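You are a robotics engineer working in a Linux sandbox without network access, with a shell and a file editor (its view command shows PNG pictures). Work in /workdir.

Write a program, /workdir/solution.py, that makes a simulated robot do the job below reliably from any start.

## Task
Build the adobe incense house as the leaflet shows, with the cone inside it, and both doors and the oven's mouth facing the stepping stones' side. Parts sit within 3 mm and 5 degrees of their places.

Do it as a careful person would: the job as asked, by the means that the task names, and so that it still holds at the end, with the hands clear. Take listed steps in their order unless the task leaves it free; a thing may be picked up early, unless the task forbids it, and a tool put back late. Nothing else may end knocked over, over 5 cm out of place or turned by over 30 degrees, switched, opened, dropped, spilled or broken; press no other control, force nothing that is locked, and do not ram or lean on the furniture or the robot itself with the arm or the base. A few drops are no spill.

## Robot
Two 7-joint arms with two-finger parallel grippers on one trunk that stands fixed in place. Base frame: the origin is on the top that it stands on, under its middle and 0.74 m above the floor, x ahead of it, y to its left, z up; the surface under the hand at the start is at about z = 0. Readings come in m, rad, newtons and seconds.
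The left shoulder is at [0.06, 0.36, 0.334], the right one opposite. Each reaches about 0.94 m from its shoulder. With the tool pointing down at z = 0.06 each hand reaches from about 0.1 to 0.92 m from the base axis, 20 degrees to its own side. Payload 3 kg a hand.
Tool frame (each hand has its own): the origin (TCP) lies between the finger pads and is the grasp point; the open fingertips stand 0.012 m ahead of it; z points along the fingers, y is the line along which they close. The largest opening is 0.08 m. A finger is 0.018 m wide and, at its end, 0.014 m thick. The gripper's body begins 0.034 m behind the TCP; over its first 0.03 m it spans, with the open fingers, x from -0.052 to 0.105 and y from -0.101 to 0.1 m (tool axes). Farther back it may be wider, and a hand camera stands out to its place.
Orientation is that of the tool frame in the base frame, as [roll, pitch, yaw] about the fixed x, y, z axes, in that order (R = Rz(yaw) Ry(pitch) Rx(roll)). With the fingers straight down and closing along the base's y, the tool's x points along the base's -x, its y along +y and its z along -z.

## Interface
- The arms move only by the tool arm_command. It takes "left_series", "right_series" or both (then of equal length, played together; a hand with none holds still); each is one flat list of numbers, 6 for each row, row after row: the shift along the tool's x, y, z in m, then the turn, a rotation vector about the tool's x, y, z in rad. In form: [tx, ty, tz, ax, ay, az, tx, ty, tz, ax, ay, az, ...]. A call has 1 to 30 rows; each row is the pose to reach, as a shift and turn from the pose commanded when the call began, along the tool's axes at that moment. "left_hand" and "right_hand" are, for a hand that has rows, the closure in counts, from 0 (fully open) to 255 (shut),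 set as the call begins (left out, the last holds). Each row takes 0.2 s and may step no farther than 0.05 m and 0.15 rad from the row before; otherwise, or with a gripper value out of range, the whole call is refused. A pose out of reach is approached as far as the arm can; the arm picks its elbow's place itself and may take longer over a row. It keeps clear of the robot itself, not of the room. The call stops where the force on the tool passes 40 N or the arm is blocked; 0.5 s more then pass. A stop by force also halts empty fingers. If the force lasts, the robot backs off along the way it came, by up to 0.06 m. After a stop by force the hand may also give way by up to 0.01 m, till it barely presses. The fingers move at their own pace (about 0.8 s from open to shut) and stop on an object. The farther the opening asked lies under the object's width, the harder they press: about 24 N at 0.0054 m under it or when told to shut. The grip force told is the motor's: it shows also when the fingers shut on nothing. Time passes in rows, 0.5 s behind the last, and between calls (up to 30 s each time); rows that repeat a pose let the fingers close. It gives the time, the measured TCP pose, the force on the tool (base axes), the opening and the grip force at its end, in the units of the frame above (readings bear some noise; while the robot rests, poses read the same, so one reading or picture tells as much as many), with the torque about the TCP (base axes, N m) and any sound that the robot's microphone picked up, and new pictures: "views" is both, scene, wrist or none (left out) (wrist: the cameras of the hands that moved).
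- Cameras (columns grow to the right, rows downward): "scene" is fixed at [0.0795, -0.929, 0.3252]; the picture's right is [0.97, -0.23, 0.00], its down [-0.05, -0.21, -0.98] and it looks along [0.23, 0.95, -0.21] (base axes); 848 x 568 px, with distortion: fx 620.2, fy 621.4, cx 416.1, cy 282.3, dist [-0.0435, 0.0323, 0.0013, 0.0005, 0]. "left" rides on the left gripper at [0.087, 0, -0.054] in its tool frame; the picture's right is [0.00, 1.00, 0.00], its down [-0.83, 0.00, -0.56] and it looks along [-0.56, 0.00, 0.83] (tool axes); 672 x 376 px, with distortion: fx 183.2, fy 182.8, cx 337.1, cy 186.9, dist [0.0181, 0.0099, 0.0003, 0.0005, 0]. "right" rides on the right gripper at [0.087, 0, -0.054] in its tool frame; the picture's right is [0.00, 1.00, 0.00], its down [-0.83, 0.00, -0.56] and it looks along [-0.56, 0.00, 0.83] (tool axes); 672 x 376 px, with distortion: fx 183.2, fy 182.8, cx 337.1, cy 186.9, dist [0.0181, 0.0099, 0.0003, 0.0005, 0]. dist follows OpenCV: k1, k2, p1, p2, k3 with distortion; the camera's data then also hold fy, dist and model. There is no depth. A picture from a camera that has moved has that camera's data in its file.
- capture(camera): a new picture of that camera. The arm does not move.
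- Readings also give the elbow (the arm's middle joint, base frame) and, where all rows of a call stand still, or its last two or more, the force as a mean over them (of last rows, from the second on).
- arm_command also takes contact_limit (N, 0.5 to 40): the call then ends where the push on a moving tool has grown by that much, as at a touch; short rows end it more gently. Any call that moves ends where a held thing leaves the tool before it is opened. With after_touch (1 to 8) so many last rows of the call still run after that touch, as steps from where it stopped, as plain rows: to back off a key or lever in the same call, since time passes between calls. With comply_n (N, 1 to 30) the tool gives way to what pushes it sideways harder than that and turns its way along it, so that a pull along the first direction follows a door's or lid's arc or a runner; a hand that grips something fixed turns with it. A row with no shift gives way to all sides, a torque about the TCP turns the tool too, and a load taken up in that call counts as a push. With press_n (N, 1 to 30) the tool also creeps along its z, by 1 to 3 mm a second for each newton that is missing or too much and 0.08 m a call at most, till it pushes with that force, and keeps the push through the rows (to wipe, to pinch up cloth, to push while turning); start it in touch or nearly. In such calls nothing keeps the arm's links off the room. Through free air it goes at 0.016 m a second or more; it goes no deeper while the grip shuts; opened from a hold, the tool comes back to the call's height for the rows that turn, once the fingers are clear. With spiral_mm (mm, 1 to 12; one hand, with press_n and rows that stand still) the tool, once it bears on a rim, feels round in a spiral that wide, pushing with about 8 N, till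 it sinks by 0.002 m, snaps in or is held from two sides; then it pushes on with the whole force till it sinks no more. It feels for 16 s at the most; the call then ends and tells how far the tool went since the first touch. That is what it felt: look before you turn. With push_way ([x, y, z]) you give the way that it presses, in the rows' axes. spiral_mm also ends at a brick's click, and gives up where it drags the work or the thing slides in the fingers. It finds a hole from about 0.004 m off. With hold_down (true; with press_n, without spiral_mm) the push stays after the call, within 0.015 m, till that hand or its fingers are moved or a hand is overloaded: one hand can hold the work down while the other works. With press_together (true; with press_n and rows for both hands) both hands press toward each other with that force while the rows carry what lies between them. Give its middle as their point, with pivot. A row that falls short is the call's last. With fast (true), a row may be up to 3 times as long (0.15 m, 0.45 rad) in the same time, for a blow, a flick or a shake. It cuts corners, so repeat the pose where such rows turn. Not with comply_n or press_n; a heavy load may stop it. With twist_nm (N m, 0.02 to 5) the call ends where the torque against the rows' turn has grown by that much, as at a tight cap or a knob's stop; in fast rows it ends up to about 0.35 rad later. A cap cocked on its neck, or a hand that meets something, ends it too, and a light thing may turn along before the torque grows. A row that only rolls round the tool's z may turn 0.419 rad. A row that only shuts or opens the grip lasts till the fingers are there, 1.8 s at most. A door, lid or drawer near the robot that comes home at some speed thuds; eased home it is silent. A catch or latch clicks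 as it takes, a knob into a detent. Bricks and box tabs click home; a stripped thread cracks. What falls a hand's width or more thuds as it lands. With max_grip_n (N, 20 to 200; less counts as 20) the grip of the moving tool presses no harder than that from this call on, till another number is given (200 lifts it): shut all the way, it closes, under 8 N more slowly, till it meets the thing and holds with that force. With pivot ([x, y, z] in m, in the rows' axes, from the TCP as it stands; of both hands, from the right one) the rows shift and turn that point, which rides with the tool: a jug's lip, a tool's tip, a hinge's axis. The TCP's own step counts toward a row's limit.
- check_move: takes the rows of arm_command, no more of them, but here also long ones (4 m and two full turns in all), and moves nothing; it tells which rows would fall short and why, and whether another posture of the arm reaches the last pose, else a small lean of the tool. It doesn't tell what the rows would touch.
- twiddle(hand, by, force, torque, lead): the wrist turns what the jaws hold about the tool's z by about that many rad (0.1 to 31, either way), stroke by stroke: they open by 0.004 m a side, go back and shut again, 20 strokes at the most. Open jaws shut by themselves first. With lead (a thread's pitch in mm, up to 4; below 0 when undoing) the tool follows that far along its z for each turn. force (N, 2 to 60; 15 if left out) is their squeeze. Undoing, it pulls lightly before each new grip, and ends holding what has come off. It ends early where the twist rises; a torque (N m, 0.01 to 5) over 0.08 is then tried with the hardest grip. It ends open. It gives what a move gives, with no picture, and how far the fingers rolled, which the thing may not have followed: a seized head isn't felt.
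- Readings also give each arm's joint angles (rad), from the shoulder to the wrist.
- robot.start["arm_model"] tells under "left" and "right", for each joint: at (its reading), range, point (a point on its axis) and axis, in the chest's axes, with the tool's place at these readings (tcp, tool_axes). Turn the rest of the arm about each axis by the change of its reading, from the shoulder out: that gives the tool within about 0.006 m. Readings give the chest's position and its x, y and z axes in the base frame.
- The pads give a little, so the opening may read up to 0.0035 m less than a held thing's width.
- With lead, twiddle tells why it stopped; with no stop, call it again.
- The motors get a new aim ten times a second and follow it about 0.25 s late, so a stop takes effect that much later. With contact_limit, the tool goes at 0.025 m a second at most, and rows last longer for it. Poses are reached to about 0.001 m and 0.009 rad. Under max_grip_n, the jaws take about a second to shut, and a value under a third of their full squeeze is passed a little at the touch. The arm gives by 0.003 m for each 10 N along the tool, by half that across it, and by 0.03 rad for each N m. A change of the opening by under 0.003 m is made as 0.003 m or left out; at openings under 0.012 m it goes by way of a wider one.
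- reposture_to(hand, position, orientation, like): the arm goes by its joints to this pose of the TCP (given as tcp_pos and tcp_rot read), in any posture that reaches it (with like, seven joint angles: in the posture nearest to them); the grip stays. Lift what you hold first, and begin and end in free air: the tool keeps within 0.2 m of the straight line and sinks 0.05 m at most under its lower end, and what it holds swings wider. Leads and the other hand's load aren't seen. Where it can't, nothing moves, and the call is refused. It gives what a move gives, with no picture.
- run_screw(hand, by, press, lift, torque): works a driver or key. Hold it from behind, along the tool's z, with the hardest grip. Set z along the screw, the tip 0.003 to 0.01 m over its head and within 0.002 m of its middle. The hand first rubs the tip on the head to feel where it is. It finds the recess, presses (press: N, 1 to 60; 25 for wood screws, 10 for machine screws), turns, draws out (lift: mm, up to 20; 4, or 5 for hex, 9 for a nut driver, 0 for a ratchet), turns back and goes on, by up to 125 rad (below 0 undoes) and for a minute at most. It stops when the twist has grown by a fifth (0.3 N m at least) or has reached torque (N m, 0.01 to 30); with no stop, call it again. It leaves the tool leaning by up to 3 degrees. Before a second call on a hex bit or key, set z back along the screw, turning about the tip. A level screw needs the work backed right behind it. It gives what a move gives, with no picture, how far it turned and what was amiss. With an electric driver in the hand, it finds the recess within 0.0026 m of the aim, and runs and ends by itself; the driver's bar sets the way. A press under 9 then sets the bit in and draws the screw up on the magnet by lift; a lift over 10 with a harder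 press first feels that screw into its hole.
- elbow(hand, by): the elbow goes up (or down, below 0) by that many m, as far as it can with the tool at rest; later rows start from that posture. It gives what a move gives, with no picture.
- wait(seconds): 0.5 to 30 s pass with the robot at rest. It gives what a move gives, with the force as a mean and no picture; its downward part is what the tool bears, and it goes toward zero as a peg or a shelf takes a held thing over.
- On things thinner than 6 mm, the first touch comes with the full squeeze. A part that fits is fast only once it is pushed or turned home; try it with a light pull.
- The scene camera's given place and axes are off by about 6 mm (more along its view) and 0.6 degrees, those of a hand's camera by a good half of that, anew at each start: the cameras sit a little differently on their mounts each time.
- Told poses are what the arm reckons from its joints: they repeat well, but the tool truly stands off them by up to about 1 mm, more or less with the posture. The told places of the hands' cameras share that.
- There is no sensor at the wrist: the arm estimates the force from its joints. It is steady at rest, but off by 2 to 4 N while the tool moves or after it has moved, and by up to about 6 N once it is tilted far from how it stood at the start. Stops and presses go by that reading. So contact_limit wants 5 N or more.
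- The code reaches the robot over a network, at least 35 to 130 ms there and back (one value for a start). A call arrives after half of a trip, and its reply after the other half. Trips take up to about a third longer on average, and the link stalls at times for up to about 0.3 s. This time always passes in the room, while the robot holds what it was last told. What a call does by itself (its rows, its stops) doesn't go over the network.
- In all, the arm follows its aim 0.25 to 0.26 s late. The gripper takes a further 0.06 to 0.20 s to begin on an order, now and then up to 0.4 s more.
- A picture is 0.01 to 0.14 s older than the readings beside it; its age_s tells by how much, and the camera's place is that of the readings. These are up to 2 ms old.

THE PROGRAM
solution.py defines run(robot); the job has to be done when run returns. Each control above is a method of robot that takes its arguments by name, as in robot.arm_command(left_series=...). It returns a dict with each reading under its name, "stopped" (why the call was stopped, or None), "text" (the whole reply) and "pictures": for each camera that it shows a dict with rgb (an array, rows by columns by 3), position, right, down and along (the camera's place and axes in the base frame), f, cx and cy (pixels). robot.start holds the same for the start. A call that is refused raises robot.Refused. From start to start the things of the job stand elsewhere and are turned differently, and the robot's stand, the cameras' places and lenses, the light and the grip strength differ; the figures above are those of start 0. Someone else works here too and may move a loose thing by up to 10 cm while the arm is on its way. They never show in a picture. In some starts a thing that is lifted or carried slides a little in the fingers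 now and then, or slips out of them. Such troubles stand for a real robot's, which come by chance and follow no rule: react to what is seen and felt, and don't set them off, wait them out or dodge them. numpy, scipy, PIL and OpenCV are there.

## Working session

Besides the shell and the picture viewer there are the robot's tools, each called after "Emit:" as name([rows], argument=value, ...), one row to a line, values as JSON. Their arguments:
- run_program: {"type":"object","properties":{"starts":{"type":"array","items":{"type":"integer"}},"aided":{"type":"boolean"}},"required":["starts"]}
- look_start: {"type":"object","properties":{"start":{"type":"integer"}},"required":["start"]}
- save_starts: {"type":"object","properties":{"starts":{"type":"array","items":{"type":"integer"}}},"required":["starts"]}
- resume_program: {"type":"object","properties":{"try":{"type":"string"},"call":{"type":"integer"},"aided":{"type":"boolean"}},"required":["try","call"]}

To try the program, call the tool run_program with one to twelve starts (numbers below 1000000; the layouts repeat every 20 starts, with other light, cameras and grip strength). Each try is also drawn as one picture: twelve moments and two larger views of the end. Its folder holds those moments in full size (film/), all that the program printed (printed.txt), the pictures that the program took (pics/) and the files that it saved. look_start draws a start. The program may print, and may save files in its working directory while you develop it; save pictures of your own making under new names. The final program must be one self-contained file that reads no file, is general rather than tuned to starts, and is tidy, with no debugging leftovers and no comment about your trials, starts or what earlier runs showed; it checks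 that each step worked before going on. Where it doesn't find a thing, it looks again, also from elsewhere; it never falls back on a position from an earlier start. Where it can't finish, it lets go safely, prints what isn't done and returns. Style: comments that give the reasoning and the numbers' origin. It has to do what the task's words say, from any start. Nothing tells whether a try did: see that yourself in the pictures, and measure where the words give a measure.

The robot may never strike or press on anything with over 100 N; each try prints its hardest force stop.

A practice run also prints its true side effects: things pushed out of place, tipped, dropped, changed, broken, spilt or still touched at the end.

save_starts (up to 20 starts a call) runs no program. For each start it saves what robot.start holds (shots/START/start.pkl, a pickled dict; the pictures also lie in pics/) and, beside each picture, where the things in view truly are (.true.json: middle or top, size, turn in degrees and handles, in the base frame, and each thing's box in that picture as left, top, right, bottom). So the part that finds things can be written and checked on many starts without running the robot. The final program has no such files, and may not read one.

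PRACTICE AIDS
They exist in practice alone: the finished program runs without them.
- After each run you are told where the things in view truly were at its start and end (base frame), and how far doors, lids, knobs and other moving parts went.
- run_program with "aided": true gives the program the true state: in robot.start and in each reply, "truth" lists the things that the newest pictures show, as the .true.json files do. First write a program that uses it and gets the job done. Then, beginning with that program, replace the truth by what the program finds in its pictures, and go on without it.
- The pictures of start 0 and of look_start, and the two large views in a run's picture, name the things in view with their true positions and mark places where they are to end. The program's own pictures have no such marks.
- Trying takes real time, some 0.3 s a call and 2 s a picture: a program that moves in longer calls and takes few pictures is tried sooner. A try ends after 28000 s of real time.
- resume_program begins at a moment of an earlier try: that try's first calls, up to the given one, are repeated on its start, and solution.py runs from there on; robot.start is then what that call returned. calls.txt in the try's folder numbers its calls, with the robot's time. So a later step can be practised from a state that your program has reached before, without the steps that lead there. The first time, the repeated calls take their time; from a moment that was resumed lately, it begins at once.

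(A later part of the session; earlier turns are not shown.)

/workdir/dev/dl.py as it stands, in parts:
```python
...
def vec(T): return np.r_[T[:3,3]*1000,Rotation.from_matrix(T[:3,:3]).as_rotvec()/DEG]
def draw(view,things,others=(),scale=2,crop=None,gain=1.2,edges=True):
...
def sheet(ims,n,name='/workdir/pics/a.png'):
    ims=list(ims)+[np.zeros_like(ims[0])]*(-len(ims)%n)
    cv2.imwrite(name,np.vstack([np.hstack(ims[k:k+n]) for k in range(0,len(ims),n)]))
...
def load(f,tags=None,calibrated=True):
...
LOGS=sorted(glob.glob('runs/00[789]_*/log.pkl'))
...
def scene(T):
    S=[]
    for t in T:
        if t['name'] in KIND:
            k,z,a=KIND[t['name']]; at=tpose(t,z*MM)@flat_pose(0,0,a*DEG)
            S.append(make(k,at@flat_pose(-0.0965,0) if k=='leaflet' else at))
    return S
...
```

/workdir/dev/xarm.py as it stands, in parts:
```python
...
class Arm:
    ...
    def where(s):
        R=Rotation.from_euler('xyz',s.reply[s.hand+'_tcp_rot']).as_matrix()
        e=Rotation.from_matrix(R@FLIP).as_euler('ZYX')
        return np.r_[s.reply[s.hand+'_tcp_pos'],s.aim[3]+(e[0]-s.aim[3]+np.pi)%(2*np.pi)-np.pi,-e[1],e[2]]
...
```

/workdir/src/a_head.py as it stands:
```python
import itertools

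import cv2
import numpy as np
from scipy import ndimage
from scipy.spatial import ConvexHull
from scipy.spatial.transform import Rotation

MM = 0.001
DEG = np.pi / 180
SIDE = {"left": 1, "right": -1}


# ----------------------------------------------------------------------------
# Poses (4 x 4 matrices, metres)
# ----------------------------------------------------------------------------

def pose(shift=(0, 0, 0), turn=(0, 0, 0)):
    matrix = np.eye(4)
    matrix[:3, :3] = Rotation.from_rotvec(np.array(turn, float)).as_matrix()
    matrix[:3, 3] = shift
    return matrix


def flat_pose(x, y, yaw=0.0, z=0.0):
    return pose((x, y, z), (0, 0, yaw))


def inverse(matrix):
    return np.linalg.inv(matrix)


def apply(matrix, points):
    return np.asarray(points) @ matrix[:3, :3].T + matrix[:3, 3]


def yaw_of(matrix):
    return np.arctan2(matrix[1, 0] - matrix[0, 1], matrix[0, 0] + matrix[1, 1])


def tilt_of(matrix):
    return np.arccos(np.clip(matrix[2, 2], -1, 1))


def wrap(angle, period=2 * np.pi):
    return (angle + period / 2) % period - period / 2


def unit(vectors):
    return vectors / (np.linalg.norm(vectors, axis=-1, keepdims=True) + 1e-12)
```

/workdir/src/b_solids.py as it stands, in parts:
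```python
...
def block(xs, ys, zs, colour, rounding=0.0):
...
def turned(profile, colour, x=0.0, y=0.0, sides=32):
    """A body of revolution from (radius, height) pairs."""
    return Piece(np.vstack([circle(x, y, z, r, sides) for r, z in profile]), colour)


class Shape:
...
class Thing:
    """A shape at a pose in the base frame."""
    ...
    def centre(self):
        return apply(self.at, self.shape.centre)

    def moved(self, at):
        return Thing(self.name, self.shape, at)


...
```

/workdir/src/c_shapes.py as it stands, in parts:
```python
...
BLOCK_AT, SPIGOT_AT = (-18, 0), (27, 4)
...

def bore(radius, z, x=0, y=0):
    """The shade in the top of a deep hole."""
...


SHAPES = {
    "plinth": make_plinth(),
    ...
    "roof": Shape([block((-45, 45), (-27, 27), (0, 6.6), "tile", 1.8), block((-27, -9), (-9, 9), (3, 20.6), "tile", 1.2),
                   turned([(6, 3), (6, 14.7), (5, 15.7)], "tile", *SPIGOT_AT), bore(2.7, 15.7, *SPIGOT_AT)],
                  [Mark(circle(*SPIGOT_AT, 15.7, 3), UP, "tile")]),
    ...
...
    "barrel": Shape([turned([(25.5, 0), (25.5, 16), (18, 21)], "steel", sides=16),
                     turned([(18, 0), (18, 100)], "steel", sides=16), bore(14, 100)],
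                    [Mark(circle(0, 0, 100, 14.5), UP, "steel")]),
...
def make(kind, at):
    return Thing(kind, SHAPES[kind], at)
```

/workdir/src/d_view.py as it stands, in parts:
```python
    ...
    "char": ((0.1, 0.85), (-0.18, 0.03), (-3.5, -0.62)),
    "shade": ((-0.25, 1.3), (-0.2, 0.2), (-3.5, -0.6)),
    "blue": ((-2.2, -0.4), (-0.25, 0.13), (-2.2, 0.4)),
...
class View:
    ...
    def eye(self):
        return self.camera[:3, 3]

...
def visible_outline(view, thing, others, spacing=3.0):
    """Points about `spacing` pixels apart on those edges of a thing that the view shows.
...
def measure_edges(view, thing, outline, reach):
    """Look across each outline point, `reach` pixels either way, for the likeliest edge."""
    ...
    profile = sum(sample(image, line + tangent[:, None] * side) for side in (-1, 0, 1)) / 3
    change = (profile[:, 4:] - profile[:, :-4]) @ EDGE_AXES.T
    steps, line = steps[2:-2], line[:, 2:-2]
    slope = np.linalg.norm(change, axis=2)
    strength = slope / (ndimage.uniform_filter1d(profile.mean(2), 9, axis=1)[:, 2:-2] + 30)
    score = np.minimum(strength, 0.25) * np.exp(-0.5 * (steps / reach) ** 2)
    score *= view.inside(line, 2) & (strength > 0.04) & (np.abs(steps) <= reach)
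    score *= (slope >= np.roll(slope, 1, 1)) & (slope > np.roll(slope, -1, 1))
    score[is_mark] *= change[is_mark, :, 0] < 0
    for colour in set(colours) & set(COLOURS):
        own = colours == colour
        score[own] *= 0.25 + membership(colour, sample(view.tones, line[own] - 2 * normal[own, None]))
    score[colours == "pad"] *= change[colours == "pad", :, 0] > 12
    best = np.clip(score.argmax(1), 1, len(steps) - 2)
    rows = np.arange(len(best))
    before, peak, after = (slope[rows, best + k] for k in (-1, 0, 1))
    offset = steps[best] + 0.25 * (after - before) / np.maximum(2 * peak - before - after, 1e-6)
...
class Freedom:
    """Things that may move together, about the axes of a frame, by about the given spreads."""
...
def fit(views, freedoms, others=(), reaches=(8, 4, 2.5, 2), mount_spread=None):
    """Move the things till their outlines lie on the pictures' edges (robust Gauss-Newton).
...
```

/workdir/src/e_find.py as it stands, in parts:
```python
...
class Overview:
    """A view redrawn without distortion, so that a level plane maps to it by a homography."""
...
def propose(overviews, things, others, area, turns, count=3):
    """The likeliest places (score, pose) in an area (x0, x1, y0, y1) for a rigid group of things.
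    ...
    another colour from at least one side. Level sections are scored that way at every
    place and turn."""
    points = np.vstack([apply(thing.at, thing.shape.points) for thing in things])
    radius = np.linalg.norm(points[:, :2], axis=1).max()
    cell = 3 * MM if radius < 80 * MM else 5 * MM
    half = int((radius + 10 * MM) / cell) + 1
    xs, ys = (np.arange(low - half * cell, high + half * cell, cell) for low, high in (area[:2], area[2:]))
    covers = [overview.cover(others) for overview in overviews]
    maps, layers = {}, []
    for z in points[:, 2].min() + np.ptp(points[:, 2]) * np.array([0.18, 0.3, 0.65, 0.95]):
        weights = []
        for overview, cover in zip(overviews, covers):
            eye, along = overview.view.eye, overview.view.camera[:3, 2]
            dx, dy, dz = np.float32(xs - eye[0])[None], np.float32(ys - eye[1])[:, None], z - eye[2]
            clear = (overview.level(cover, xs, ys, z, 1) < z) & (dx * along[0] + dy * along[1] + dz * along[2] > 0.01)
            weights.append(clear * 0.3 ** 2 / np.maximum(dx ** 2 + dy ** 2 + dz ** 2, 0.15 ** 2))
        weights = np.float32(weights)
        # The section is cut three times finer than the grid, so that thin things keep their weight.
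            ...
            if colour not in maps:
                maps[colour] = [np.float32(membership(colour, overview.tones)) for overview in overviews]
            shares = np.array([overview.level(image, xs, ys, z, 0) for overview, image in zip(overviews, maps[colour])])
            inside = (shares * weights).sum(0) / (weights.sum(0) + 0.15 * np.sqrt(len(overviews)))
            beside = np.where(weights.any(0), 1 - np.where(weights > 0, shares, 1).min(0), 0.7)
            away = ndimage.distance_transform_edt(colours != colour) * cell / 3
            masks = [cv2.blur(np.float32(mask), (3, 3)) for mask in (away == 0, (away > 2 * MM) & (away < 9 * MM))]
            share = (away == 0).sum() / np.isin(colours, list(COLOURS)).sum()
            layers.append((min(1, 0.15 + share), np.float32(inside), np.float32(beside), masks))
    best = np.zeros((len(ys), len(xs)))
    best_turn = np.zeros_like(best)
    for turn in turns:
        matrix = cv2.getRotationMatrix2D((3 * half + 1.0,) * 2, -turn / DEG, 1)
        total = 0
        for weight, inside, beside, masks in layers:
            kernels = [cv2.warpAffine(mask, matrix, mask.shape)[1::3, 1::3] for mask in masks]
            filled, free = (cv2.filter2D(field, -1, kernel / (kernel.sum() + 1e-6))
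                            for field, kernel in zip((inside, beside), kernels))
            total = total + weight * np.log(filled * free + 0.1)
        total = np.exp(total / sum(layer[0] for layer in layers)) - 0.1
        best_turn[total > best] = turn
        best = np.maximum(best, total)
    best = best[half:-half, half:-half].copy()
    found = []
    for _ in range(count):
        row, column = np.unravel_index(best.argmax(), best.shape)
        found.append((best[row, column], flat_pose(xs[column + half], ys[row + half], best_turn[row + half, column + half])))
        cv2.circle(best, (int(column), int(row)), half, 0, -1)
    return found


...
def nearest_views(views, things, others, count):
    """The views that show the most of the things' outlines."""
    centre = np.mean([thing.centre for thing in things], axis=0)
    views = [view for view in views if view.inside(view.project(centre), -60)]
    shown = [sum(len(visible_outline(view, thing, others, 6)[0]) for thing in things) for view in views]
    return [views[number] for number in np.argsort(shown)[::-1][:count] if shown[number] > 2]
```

```bash
cd /workdir && python3 - <<'E'
s=open('src/a_head.py').read()
s=s.replace("from scipy import ndimage","from scipy import fft, ndimage")
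open('src/a_head.py','w').write(s)
s=open('src/d_view.py').read()
s=s.replace("score[is_mark] *= change[is_mark, :, 0] < 0","score[is_mark] *= change[is_mark, :, 0] + 0.3 * change[is_mark, :, 1] < 0")
s=s.replace('''"shade": ((-0.25, 1.3), (-0.2, 0.2), (-3.5, -0.6)),''','''"shade": ((-0.25, 0.5), (-0.2, 0.2), (-3.5, -0.6)),''')
open('src/d_view.py','w').write(s)
s=open('src/c_shapes.py').read()
s=s.replace(''', *SPIGOT_AT), bore(2.7, 15.7, *SPIGOT_AT)],''',''', *SPIGOT_AT)],''')
s=s.replace('''def bore(radius, z, x=0, y=0):
    """The shade in the top of a deep hole."""
    return turned([(radius, z - 8), (radius, z + 0.05)], "shade", x, y, 12)


''','')
s=s.replace('''sides=16), bore(14, 100)],''','''sides=16),
                     turned([(14, 90), (14, 100.05)], "shade", sides=16)],''')
open('src/c_shapes.py','w').write(s)
s=open('src/e_find.py').read()
s=s.replace('''            layers.append((min(1, 0.15 + share), np.float32(inside), np.float32(beside), masks))
    best = np.zeros((len(ys), len(xs)))
''','''            layers.append((min(1, 0.15 + share), fft.rfft2(np.float32([inside, beside]), size), masks))
    best = np.zeros((len(ys) - 2 * half, len(xs) - 2 * half))
''')
s=s.replace('''    maps, layers = {}, []
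''','''    size = [fft.next_fast_len(len(axis), True) for axis in (ys, xs)]
    maps, layers = {}, []
''')
s=s.replace('''        for weight, inside, beside, masks in layers:
            kernels = [cv2.warpAffine(mask, matrix, mask.shape)[1::3, 1::3] for mask in masks]
            filled, free = (cv2.filter2D(field, -1, kernel / (kernel.sum() + 1e-6))
                            for field, kernel in zip((inside, beside), kernels))
            total = total + weight * np.log(filled * free + 0.1)
''','''        for weight, spectra, masks in layers:
            kernels = np.array([cv2.warpAffine(mask, matrix, mask.shape)[1::3, 1::3] for mask in masks])
            kernels /= kernels.sum((1, 2), keepdims=True) + 1e-6
            means = fft.irfft2(spectra * fft.rfft2(kernels, size).conj(), size)
            total = total + weight * np.log(means[:, :best.shape[0], :best.shape[1]].prod(0) + 0.1)
''')
s=s.replace("    best = best[half:-half, half:-half].copy()\n","").replace("best_turn[row + half, column + half]","best_turn[row, column]")
s+='''

def settle(views, things, others, slack=5 * MM, reaches=(6, 4, 2.5, 2)):
    """Fit a group that rests on something level; gives the share of its outline that is borne out."""
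    freedom = Freedom(things, flat_pose(*things[0].centre[:2]), (slack, slack, 0.6 * MM), (0, 0, 8 * DEG))
    if views:
        fit(views, [freedom], others, reaches)
    return freedom.support if views and freedom.seen >= 12 else 0.0


def locate(overviews, things, others, area, turns, sketch=None, count=5):
    """The group at its best-supported place in the area, and that support.

    The true place has at least 70 % of its outline on edges; look-alikes stay well under that."""
    views = [overview.view for overview in overviews]
    best = None, 0.0
    proposals = propose(overviews, sketch or things, others, area, turns, count)
    for score, at in proposals:
        if score < max(0.2, 0.65 * proposals[0][0]) or best[1] > 0.75:
            break
        trial = [thing.moved(at @ thing.at) for thing in things]
        support = settle(nearest_views(views, trial, others, 5), trial, others)
        if support > best[1]:
            best = trial, support
    return best


def heading_margin(views, thing, others, ways):
    """Turn the thing to the best of so many headings that look alike; gives the lead of that one.

    What tells them apart are small edges (a door, a mouth, the spigot's hole): each outline
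    point counts for a heading if it lies on an edge and against it if not."""
    turns = np.arange(ways) * 2 * np.pi / ways
    scores = np.zeros(ways)
    for (number, turn), view in itertools.product(enumerate(turns), views):
        trial = thing.moved(thing.at @ flat_pose(0, 0, turn))
        outline = visible_outline(view, trial, others, 1.5)
        if len(outline[0]):
            scores[number] += (measure_edges(view, trial, outline, 1.5)[2] - 0.4) @ np.where(outline[4], 1, 0.4)
    best = scores.argmax()
    thing.at = thing.at @ flat_pose(0, 0, turns[best])
    return scores[best] - scores[np.abs(wrap(turns - turns[best])) > 45 * DEG].max()
'''
open('src/e_find.py','w').write(s)
E
cat > dev/t10.py <<'E'
exec(open('/workdir/dev/dl.py').read())
I=np.eye(4)
SK=[Thing('l',Shape([block((-24,24),(-235,235),(0,4),'table'),block((0,25),(-210,210),(0,4),'cream')]),I)]
G={'leaflet':[make('leaflet',I)],'leaflet2':[make('leaflet',I)],'plinth':[make('plinth',I)],
'rack':[make('rack',I),make('door wall',flat_pose(0,-.044,0,.009)),make('plain wall',flat_pose(0,0,0,.009))]+[make('short wall',flat_pose(x,.044,0,.009)) for x in(-.036,.036)],
'board':[make('board',I)]+[make('beam',flat_pose(0,y,0,.014)) for y in(-.038,0,.038)]}
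for k in('barrel','roof','room','cactus','oven','holder','chimney','cone'): G[k]=[make(k,I)]
WAYS={'door wall':2,'roof':2,'room':4,'cactus':2,'oven':36}
for f in LOGS[int(sys.argv[1])::int(sys.argv[2])]:
    V,T=load(f,['survey','calib']); S=scene(T); O=[Overview(v) for v in V]; others=[]; s=f[9:-8]; t0=time.time()
    for k,g in G.items():
        lf='leaf' in k
        turns=np.arange(-15,16,3) if lf else [0] if k in('barrel','holder','chimney','cone','oven') else np.arange(0,360,10)
        P,sup=locate(O,g,others,(0.35,0.62,-0.9,0.4) if lf else (0.0,0.62,-0.56,0.55),np.array(turns)*DEG,SK if lf else None)
        if P is None: s+=f' {k} NONE'; continue
        e=min([vec(inverse(t.at)@P[0].at) for t in S if t.name==P[0].name],key=lambda e:np.abs(e[:2]).sum())
        if k=='leaflet2': s+=f' L2 {sup:.2f} {vec(P[0].at)[:2].round()}'
        elif sup<0.78 or np.hypot(*e[:2])>3: s+=f' [{k} {sup:.2f} {np.hypot(*e[:2]):.0f}]'
        if sup>0.65: others+=P
    for t in others:
        if t.name in WAYS:
            o=[u for u in others if u is not t]; vs=nearest_views(V,[t],o,6); m=heading_margin(vs,t,o,WAYS[t.name]); settle(vs,[t],o)
            e=vec(inverse([u for u in S if u.name==t.name][0].at)@t.at); s+=f' {t.name[:4]} {m:.0f}:{e[5]:.0f}°'
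    print(s,round(time.time()-t0),'s',flush=True)
E
export OMP_NUM_THREADS=1 OPENBLAS_NUM_THREADS=1; (python3 dev/t10.py 0 2 > /tmp/o1 & python3 dev/t10.py 1 2 > /tmp/o2; wait); cat /tmp/o1 /tmp/o2
```

```text
start13 L2 0.56 [ 539. -610.] [room 0.70 1] door 55:-0° roof 27:0° room 24:0° cact 10:-2° oven 3:-79° 19 s
start2 [leaflet 0.64 5] L2 0.64 [ 430. -230.] door 17:0° roof 38:0° room 40:-1° cact 28:-0° oven 8:4° 18 s
start0 L2 0.94 [ 489. -676.] door 21:0° roof 20:0° room 39:0° cact 36:0° oven 6:98° 18 s
start4 L2 0.91 [ 489. -625.] [barrel 0.42 228] [room 0.71 1] door 100:-0° roof 23:0° room 21:-1° cact 19:0° oven 3:-147° 19 s
start23 L2 0.61 [ 538. -695.] door 124:0° roof 27:-0° room 7:1° cact 22:-0° oven 2:-6° 20 s
start26 L2 0.93 [ 539. -625.] door 15:-0° roof 31:0° room 2:0° cact 7:1° oven 0:167° 17 s
start29 L2 0.85 [ 539. -726.] door 47:-1° roof 49:-0° room 40:0° cact 15:2° oven 0:-64° 19 s
start32 L2 0.87 [ 540. -725.] door 52:0° roof 28:-0° room 103:-0° cact 30:-0° oven 11:-19° 21 s
start36 L2 0.90 [ 540. -625.] [oven 0.77 2] door 49:-0° roof 29:-0° room 41:-0° cact 20:-1° oven 8:-75° 23 s
start38 L2 0.92 [ 539. -726.] [oven 0.76 1] door 86:-0° roof 27:-0° room 20:-1° cact 10:0° oven 1:-4° 21 s
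start14 L2 0.88 [ 539. -626.] door 12:-180° roof 46:0° room 4:-0° cact 13:1° oven 2:-1° 18 s
start7 L2 0.75 [ 540. -678.] [barrel 0.78 0] door 73:0° roof 27:0° room 23:-0° cact 25:-0° oven 5:159° 18 s
start10 [leaflet 0.81 7] L2 0.92 [ 540. -625.] door 60:-0° roof 23:-0° room 29:-0° cact 23:1° oven 1:-78° 18 s
start21 L2 0.93 [ 541. -625.] door 20:0° roof 26:-0° room 5:1° cact 12:1° oven 1:-73° 18 s
start25 [leaflet 0.85 3] L2 0.87 [ 539. -626.] [oven 0.77 1] door 6:0° roof 22:-0° room 39:0° cact 19:-2° oven 10:-1° 20 s
start28 [leaflet 0.77 11] L2 0.92 [ 539. -625.] door 7:-180° roof 38:0° room 73:0° cact 13:2° oven 8:4° 18 s
start31 L2 0.92 [ 540. -726.] door 75:0° roof 36:-0° room 9:-2° cact 9:-2° oven 3:61° 18 s
start35 [leaflet 0.76 1] L2 0.85 [ 438. -625.] door 31:1° roof 29:-0° room 15:1° cact 25:1° oven 2:2° 21 s
start37 L2 0.48 [ 539. -633.] [oven 0.74 2] [cone 0.69 2] door 43:0° roof 21:-0° room 14:0° cact 15:1° oven 0:2° 23 s
```

```bash
cd /workdir && cat > dev/t11.py <<'E'
exec(open('/workdir/dev/dl.py').read())
ims=[]
for f,k in(('runs/007_start2/log.pkl','leaflet'),('runs/008_start4/log.pkl','barrel'),('runs/009_start37/log.pkl','cone')):
    V,T=load(f,['survey','calib']); S=scene(T); t=[t for t in S if t.name==k][0]; o=[u for u in S if u is not t]
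    vs=nearest_views(V,[t],o,3); print(settle(vs,[t],o))
    ims+=[draw(v,[t],o,scale=1) if k=='leaflet' else draw(v,[t],o,scale=3,crop=(672,376)) for v in vs]
sheet(ims,3)
E
python3 dev/t11.py
```

```text
0.7311827956989247
0.8565022421524664
0.9459459459459459
```

View /workdir/pics/a.png

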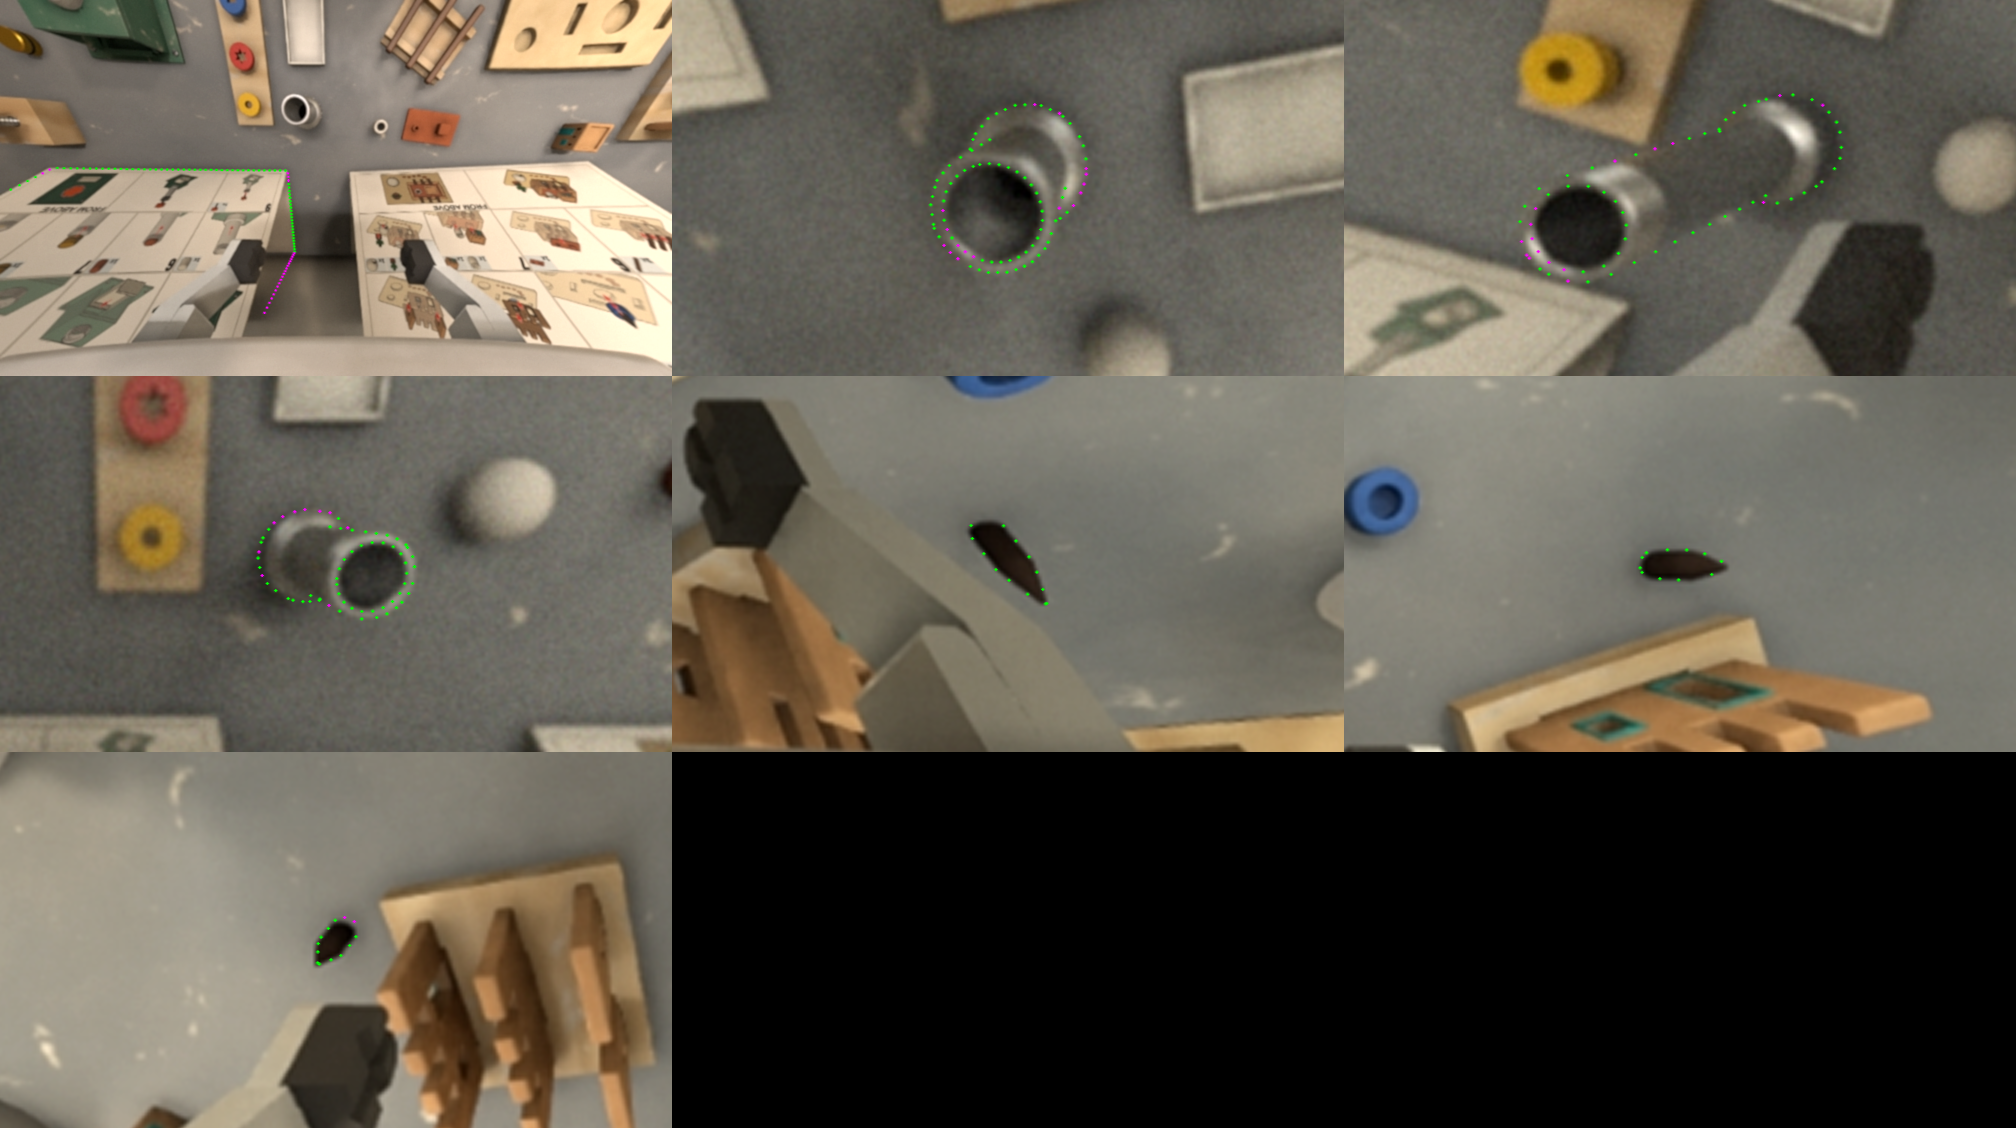

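```bash
cd /workdir && ls && ls src dev && wc -l src/* && cat src/a_head.py src/b_solids.py src/c_shapes.py
```

```text
dev
pics
runs
shots
solution.py
src
start0
tr.py
dev:
cache.pkl
col.pkl
col.py
col2.py
dl.py
e1.py
e2.py
e3.py
e4.py
e5.py
mkcache.py
pfit.pkl
pshapes.py
sfit.py
t1.py
t10.py
t11.py
t2.py
t3.py
t4.py
t5.py
t6.py
t7.py
t8.py
t9.py
vlib.py
xarm.py
xlib.py
xlib2.py

src:
a_head.py
b_solids.py
c_shapes.py
d_view.py
e_find.py
   52 src/a_head.py
  127 src/b_solids.py
  123 src/c_shapes.py
  280 src/d_view.py
  175 src/e_find.py
  757 total
import itertools

import cv2
import numpy as np
from scipy import fft, ndimage
from scipy.spatial import ConvexHull
from scipy.spatial.transform import Rotation

MM = 0.001
DEG = np.pi / 180
SIDE = {"left": 1, "right": -1}


# ----------------------------------------------------------------------------
# Poses (4 x 4 matrices, metres)
# ----------------------------------------------------------------------------

def pose(shift=(0, 0, 0), turn=(0, 0, 0)):
    matrix = np.eye(4)
    matrix[:3, :3] = Rotation.from_rotvec(np.array(turn, float)).as_matrix()
    matrix[:3, 3] = shift
    return matrix


def flat_pose(x, y, yaw=0.0, z=0.0):
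    return pose((x, y, z), (0, 0, yaw))


def inverse(matrix):
    return np.linalg.inv(matrix)


def apply(matrix, points):
    return np.asarray(points) @ matrix[:3, :3].T + matrix[:3, 3]


def yaw_of(matrix):
    return np.arctan2(matrix[1, 0] - matrix[0, 1], matrix[0, 0] + matrix[1, 1])


def tilt_of(matrix):
    return np.arccos(np.clip(matrix[2, 2], -1, 1))


def wrap(angle, period=2 * np.pi):
    return (angle + period / 2) % period - period / 2


def unit(vectors):
    return vectors / (np.linalg.norm(vectors, axis=-1, keepdims=True) + 1e-12)


# ----------------------------------------------------------------------------
# Solids. Every shape is a union of convex pieces, which makes outlines, sight
# lines and clearances simple plane tests.
# ----------------------------------------------------------------------------

class Piece:
    """The convex hull of some points (given in mm), in one colour."""

    def __init__(self, points, colour):
        self.points = np.asarray(points, float) * MM
        self.colour = colour
        hull = ConvexHull(self.points)
        self.faces = hull.equations
        self.planes = np.unique(hull.equations.round(6), axis=0)
        face, corner = np.nonzero(hull.neighbors > np.arange(len(hull.neighbors))[:, None])
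        self.edge_faces = np.c_[face, hull.neighbors[face, corner]]
        self.edge_ends = np.c_[hull.simplices[face, (corner + 1) % 3],
                               hull.simplices[face, (corner + 2) % 3]]
        self.centre = self.points.mean(0)
        self.radius = np.linalg.norm(self.points - self.centre, axis=1).max()

    def hit(self, eye, rays):
        """Distance along each unit ray to the piece, inf for a miss."""
        depth = np.full(len(rays), np.inf)
        to_centre = self.centre - eye
        near = to_centre @ to_centre - (rays @ to_centre) ** 2 < self.radius ** 2
        if near.any():
            slope = rays[near] @ self.planes[:, :3].T
            slope[slope == 0] = 1e-12
            reach = -(self.planes[:, :3] @ eye + self.planes[:, 3]) / slope
            enter = np.where(slope < 0, reach, 0).max(1)
            leave = np.where(slope > 0, reach, np.inf).min(1)
            depth[near] = np.where(enter < leave, enter, np.inf)
        return depth

    def outline(self, eye):
        """Edges between faces that look toward the eye and faces that look away."""
        lit = self.faces[:, :3] @ eye + self.faces[:, 3] > 0
        ends = self.edge_ends[lit[self.edge_faces[:, 0]] != lit[self.edge_faces[:, 1]]]
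        start, end = self.points[ends[:, 0]], self.points[ends[:, 1]]
        outward = unit(np.cross(end - start, start - eye))
        return start, end, outward * np.sign((outward * (start - self.centre)).sum(1))[:, None]


class Mark:
    """The rim of a hole or a patch: a line (mm) on a surface of the given colour.

    Seen from outside, the hole or patch lies to the left of the line."""

    def __init__(self, line, facing, colour):
        line = np.asarray(line, float) * MM
        self.start, self.end, self.colour = line[:-1], line[1:], colour
        self.facing = np.broadcast_to(facing, line.shape)[:-1]

    def outline(self, eye):
        # Under 12 degrees a rim is too foreshortened to be measured.
        seen = (unit(eye - self.start) * self.facing).sum(1) > 0.2
        start, end = self.start[seen], self.end[seen]
        return start, end, unit(np.cross(self.facing[seen], end - start))


def block(xs, ys, zs, colour, rounding=0.0):
    low, high = np.array([xs, ys, zs], float).T
    ball = unit(np.array([d for d in itertools.product((0, 1), repeat=3) if any(d)], float))
    points = []
    for signs in itertools.product((-1, 1), repeat=3):
        corner = (low + high) / 2 + np.array(signs) * ((high - low) / 2 - rounding)
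        points.append(corner + ball * signs * rounding)
    return Piece(np.vstack(points), colour)


def circle(x, y, z, radius, sides=32):
    angles = np.linspace(0, 2 * np.pi, sides + 1)
    return np.c_[x + radius * np.cos(angles), y + radius * np.sin(angles), np.full(sides + 1, z)]


def rectangle(x, y, z, length, width):
    corners = [(-1, -1), (1, -1), (1, 1), (-1, 1), (-1, -1)]
    return np.array([(x + a * length / 2, y + b * width / 2, z) for a, b in corners])


def turned(profile, colour, x=0.0, y=0.0, sides=32):
    """A body of revolution from (radius, height) pairs."""
    return Piece(np.vstack([circle(x, y, z, r, sides) for r, z in profile]), colour)


class Shape:
    def __init__(self, pieces, marks=()):
        self.pieces, self.marks = list(pieces), list(marks)
        self.points = np.vstack([piece.points for piece in self.pieces])
        self.low, self.high = self.points.min(0), self.points.max(0)
        self.centre = (self.low + self.high) / 2
        self.radius = np.linalg.norm(self.points - self.centre, axis=1).max()


class Thing:
    """A shape at a pose in the base frame."""

    def __init__(self, name, shape, at):
        self.name, self.shape, self.at = name, shape, at

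    @property
    def centre(self):
        return apply(self.at, self.shape.centre)

    def moved(self, at):
        return Thing(self.name, self.shape, at)


def cast(things, eye, rays):
    """For each ray the distance to the first thing, that thing's index and its colour there."""
    depth = np.full(len(rays), np.inf)
    index = np.full(len(rays), -1)
    colour = np.full(len(rays), "", object)
    for number, thing in enumerate(things):
        to_centre = thing.centre - eye
        near = np.nonzero(to_centre @ to_centre - (rays @ to_centre) ** 2 < thing.shape.radius ** 2)[0]
        if not len(near):
            continue
        own_eye, own_rays = apply(inverse(thing.at), eye), rays[near] @ thing.at[:3, :3]
        for piece in thing.shape.pieces:
            reach = piece.hit(own_eye, own_rays)
            first = reach < depth[near]
            depth[near[first]], index[near[first]], colour[near[first]] = reach[first], number, piece.colour
    return depth, index, colour


# ----------------------------------------------------------------------------
# The kit. Sizes (mm) are measured on the parts. Each part's frame has its origin under
# its middle and its axes as they lie in the finished house: x along the plinth toward
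# the oven's end, -y toward the stepping stones.
# ----------------------------------------------------------------------------

UP = (0, 0, 1)
HOUSE_AT, OVEN_AT, CACTUS_AT = (-36, 14), (66, -30), (68, 34)
STONES = [(-60.5, -37), (-52, -49), (-35, -55.7), (-17, -54.7), (1.5, -51.7), (19.5, -53.7)]
BLOCK_AT, SPIGOT_AT = (-18, 0), (27, 4)


def rod(start, end, radius, colour):
    ball = np.vstack([circle(0, 0, radius * np.sin(a), radius * np.cos(a), 12) for a in np.linspace(-1.3, 1.3, 6)])
    return Piece(np.vstack([ball + start, ball + end]), colour)


def teal_panel(xs, zs, y):
    """A painted door or window, standing 1 mm out of a front face."""
    rim = [(xs[a], y - 1, zs[b]) for a, b in ((0, 0), (1, 0), (1, 1), (0, 1), (0, 0))]
    return block(xs, (y - 1, y + 1), zs, "teal"), Mark(rim, (0, -1, 0), "adobe")


def make_plinth():
    x, y = HOUSE_AT
    rims = [rectangle(x, y - 33, 14, 71.6, 11.6), rectangle(x, y + 33, 14, 51.6, 11.6),
            rectangle(x - 51, y, 14, 11.6, 31.6), rectangle(x + 51, y, 14, 11.6, 31.6),
            circle(x, y, 14, 16.8), circle(*OVEN_AT, 14, 21.8), circle(*CACTUS_AT, 14, 13.8)]
    stones = [turned([(6, 13), (6, 14.3)], "tile", *at, sides=12) for at in STONES]
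    return Shape([block((-105, 105), (-68, 68), (0, 14), "sand", 1.5)] + stones,
                 [Mark(rim, UP, "sand") for rim in rims])


def make_long_wall(half_tab, panels=()):
    """A wall on a 6 mm tab, with three notches for the beams."""
    pieces = [block((-56, 56), (-5, 5), (6, 47), "adobe", 1.8), block((-half_tab, half_tab), (-5, 5), (0, 12), "adobe", 0.5)]
    pieces += [block(xs, (-5, 5), (36, 66.7), "adobe", 1.8) for xs in ((-56, -31.8), (-20.5, -5.7), (5.7, 20.5), (31.8, 56))]
    return Shape(pieces + [piece for piece, _ in panels], [rim for _, rim in panels])


def make_room():
    panels = [teal_panel((-13.3, -2.5), (1.5, 20.5), -18), teal_panel((5, 13.7), (11.5, 19.7), -18)]
    return Shape([block((-21, 21), (-18, 18), (0, 32.5), "adobe", 1.7)] + [piece for piece, _ in panels],
                 [rim for _, rim in panels])


def make_oven():
    def radius(z):
        return 20.9 * np.sqrt(1 - (np.maximum(z - 17, 0) / 23.1) ** 2)

    heights = np.r_[0, 17 + 23.1 * np.sin(np.linspace(0, 1.5, 9))]
    arch = np.linspace(0, np.pi, 13)
    x, z = np.r_[7.4, 7.4 * np.cos(arch), -7.4], np.r_[1, 15.4 + 6.4 * np.sin(arch), 1]
    rim = np.c_[x, -np.sqrt(radius(z) ** 2 - x ** 2), z]
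    # The table shows through the foot of the mouth, so only its upper part is dark.
    dark = Piece([(a, -radius(c) * depth, c) for a in (-5, 5) for c in (10, 20) for depth in (0.85, 1.005)], "shade")
    return Shape([turned(list(zip(radius(heights), heights)), "cream"), dark], [Mark(rim, unit(rim * (1, 1, 0)), "cream")])


def make_cactus():
    pieces = [turned([(12.2, 0), (12.9, 1), (12.9, 20.4)], "tile"), rod((0, 0, 15), (0, 0, 62.3), 6.5, "green")]
    for x, elbow, top in ((12.8, 43.3, 55.4), (-12.8, 36.3, 48.2)):
        pieces += [rod((0, 0, elbow), (x, 0, elbow), 3.7, "green"), rod((x, 0, elbow), (x, 0, top), 3.7, "green")]
    return Shape(pieces)


SHAPES = {
    "plinth": make_plinth(),
    "holder": Shape([turned([(15.1, 0), (16.1, 1), (16.1, 14.8), (15.1, 15.8)], "blue")],
                    [Mark(circle(0, 0, 15.8, 8.4), UP, "blue")]),
    "cone": Shape([turned([(7.3, 0), (7.3, 17.3), (1.3, 32)], "char")]),
    "door wall": make_long_wall(35, [teal_panel((-33, -10.5), (8.5, 42), -5), teal_panel((14.5, 34), (20.5, 39.7), -5)]),
    "plain wall": make_long_wall(25),
    "short wall": Shape([block((-27, 27), (-5, 5), (6, 66.7), "adobe", 1.8), block((-15, 15), (-5, 5), (0, 12), "adobe", 0.5)]),
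    "beam": Shape([block((-52.3, 52.3), (-5.1, 5.1), (0, 10), "timber", 2.7)]),
    "roof": Shape([block((-45, 45), (-27, 27), (0, 6.6), "tile", 1.8), block((-27, -9), (-9, 9), (3, 20.6), "tile", 1.2),
                   turned([(6, 3), (6, 14.7), (5, 15.7)], "tile", *SPIGOT_AT)],
                  [Mark(circle(*SPIGOT_AT, 15.7, 3), UP, "tile")]),
    "room": make_room(),
    "chimney": Shape([turned([(9.8, 0), (10.5, 1), (11.1, 12.2), (9.7, 19.8)], "cream"),
                      turned([(9.7, 19.8), (10.2, 23), (10.7, 26)], "cream")], [Mark(circle(0, 0, 26, 6.8), UP, "cream")]),
    "oven": make_oven(),
    "cactus": make_cactus(),
    # What the walls and the beams dry on.
    "rack": Shape([block((-69.7, 69.7), (-64, 64), (0, 15.3), "sand", 0.8)]),
    "board": Shape([block((-42, 42), (-55, 55), (0, 6), "sand", 0.5)]
                   + [block((x - 5, x + 5), (-55, 55), (0, 14), "sand", 0.5) for x in (-30, 30)]),
    # The tall things near the kit: leaflets on their stands, and a neighbouring kit's steel tube.
    "leaflet": Shape([Piece([(x, y, z) for y in (-210, 210) for x, z in ((0, 0), (135, 265), (193, 0))], "cream")]),
    "barrel": Shape([turned([(25.5, 0), (25.5, 16), (18, 21)], "steel", sides=16),
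                     turned([(18, 0), (18, 100)], "steel", sides=16),
                     turned([(14, 90), (14, 100.05)], "shade", sides=16)],
                    [Mark(circle(0, 0, 100, 14.5), UP, "steel")]),
}

# The hand in the tool frame: the data sheet's outline, divided up as the cameras show it.
FINGER = Shape([block((-9.3, 9.3), (0, 14.3), (-8, 12), "hand"),
                Piece([(x, y, z) for x in (-10.5, 10.5) for y, z in ((6, -8), (15, -8), (27, -34), (14, -34))], "hand"),
                block((-10.5, 10.5), (0, 27), (-36, -27), "hand")])
PALM = Shape([block((-31, 31), (-101, 101), (-105, -34), "hand", 6)])
FITTINGS = Shape([block((-52, -25), (-22, 22), (-90, -42), "hand"), block((72, 110), (-16, 16), (-88, -48), "hand"),
                  block((25, 80), (-12, 12), (-110, -62), "hand"),
                  turned([(50, -105), (62, -130), (62, -300)], "hand", sides=12)])
# Three corners of a finger's dark pad, as the hand's own camera sees them.
PAD_CORNERS = np.array([(8.8, 9.3, 8.7), (8.8, 9.4, -5.4), (-8.8, 8.4, -6.25)])

SHOULDER = {hand: np.array([0.06, 0.36 * side]) for hand, side in SIDE.items()}
ARM_FOOT = Shape([turned([(74, 0), (70, 60), (58, 140)], "robot", sides=16), turned([(60, 0), (62, 400)], "robot", sides=16),
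                  Piece([(x, y * s, z) for s in (-1, 1) for x, y, z in ((0, 74, 0), (-130, 95, 0), (-130, 50, 90), (0, 55, 110))], "robot")])
BODY = [Thing("robot", Shape([turned([(52, 0), (52, 400)], "robot", sides=16)]), np.eye(4))]
BODY += [Thing("robot", ARM_FOOT, flat_pose(*at)) for at in SHOULDER.values()]


def hand_things(tool, opening):
    """The palm and the two fingers."""
    return [Thing("hand", PALM, tool), Thing("hand", FINGER, tool @ flat_pose(0, opening / 2)),
            Thing("hand", FINGER, tool @ flat_pose(0, -opening / 2, np.pi))]


def make(kind, at):
    return Thing(kind, SHAPES[kind], at)
```

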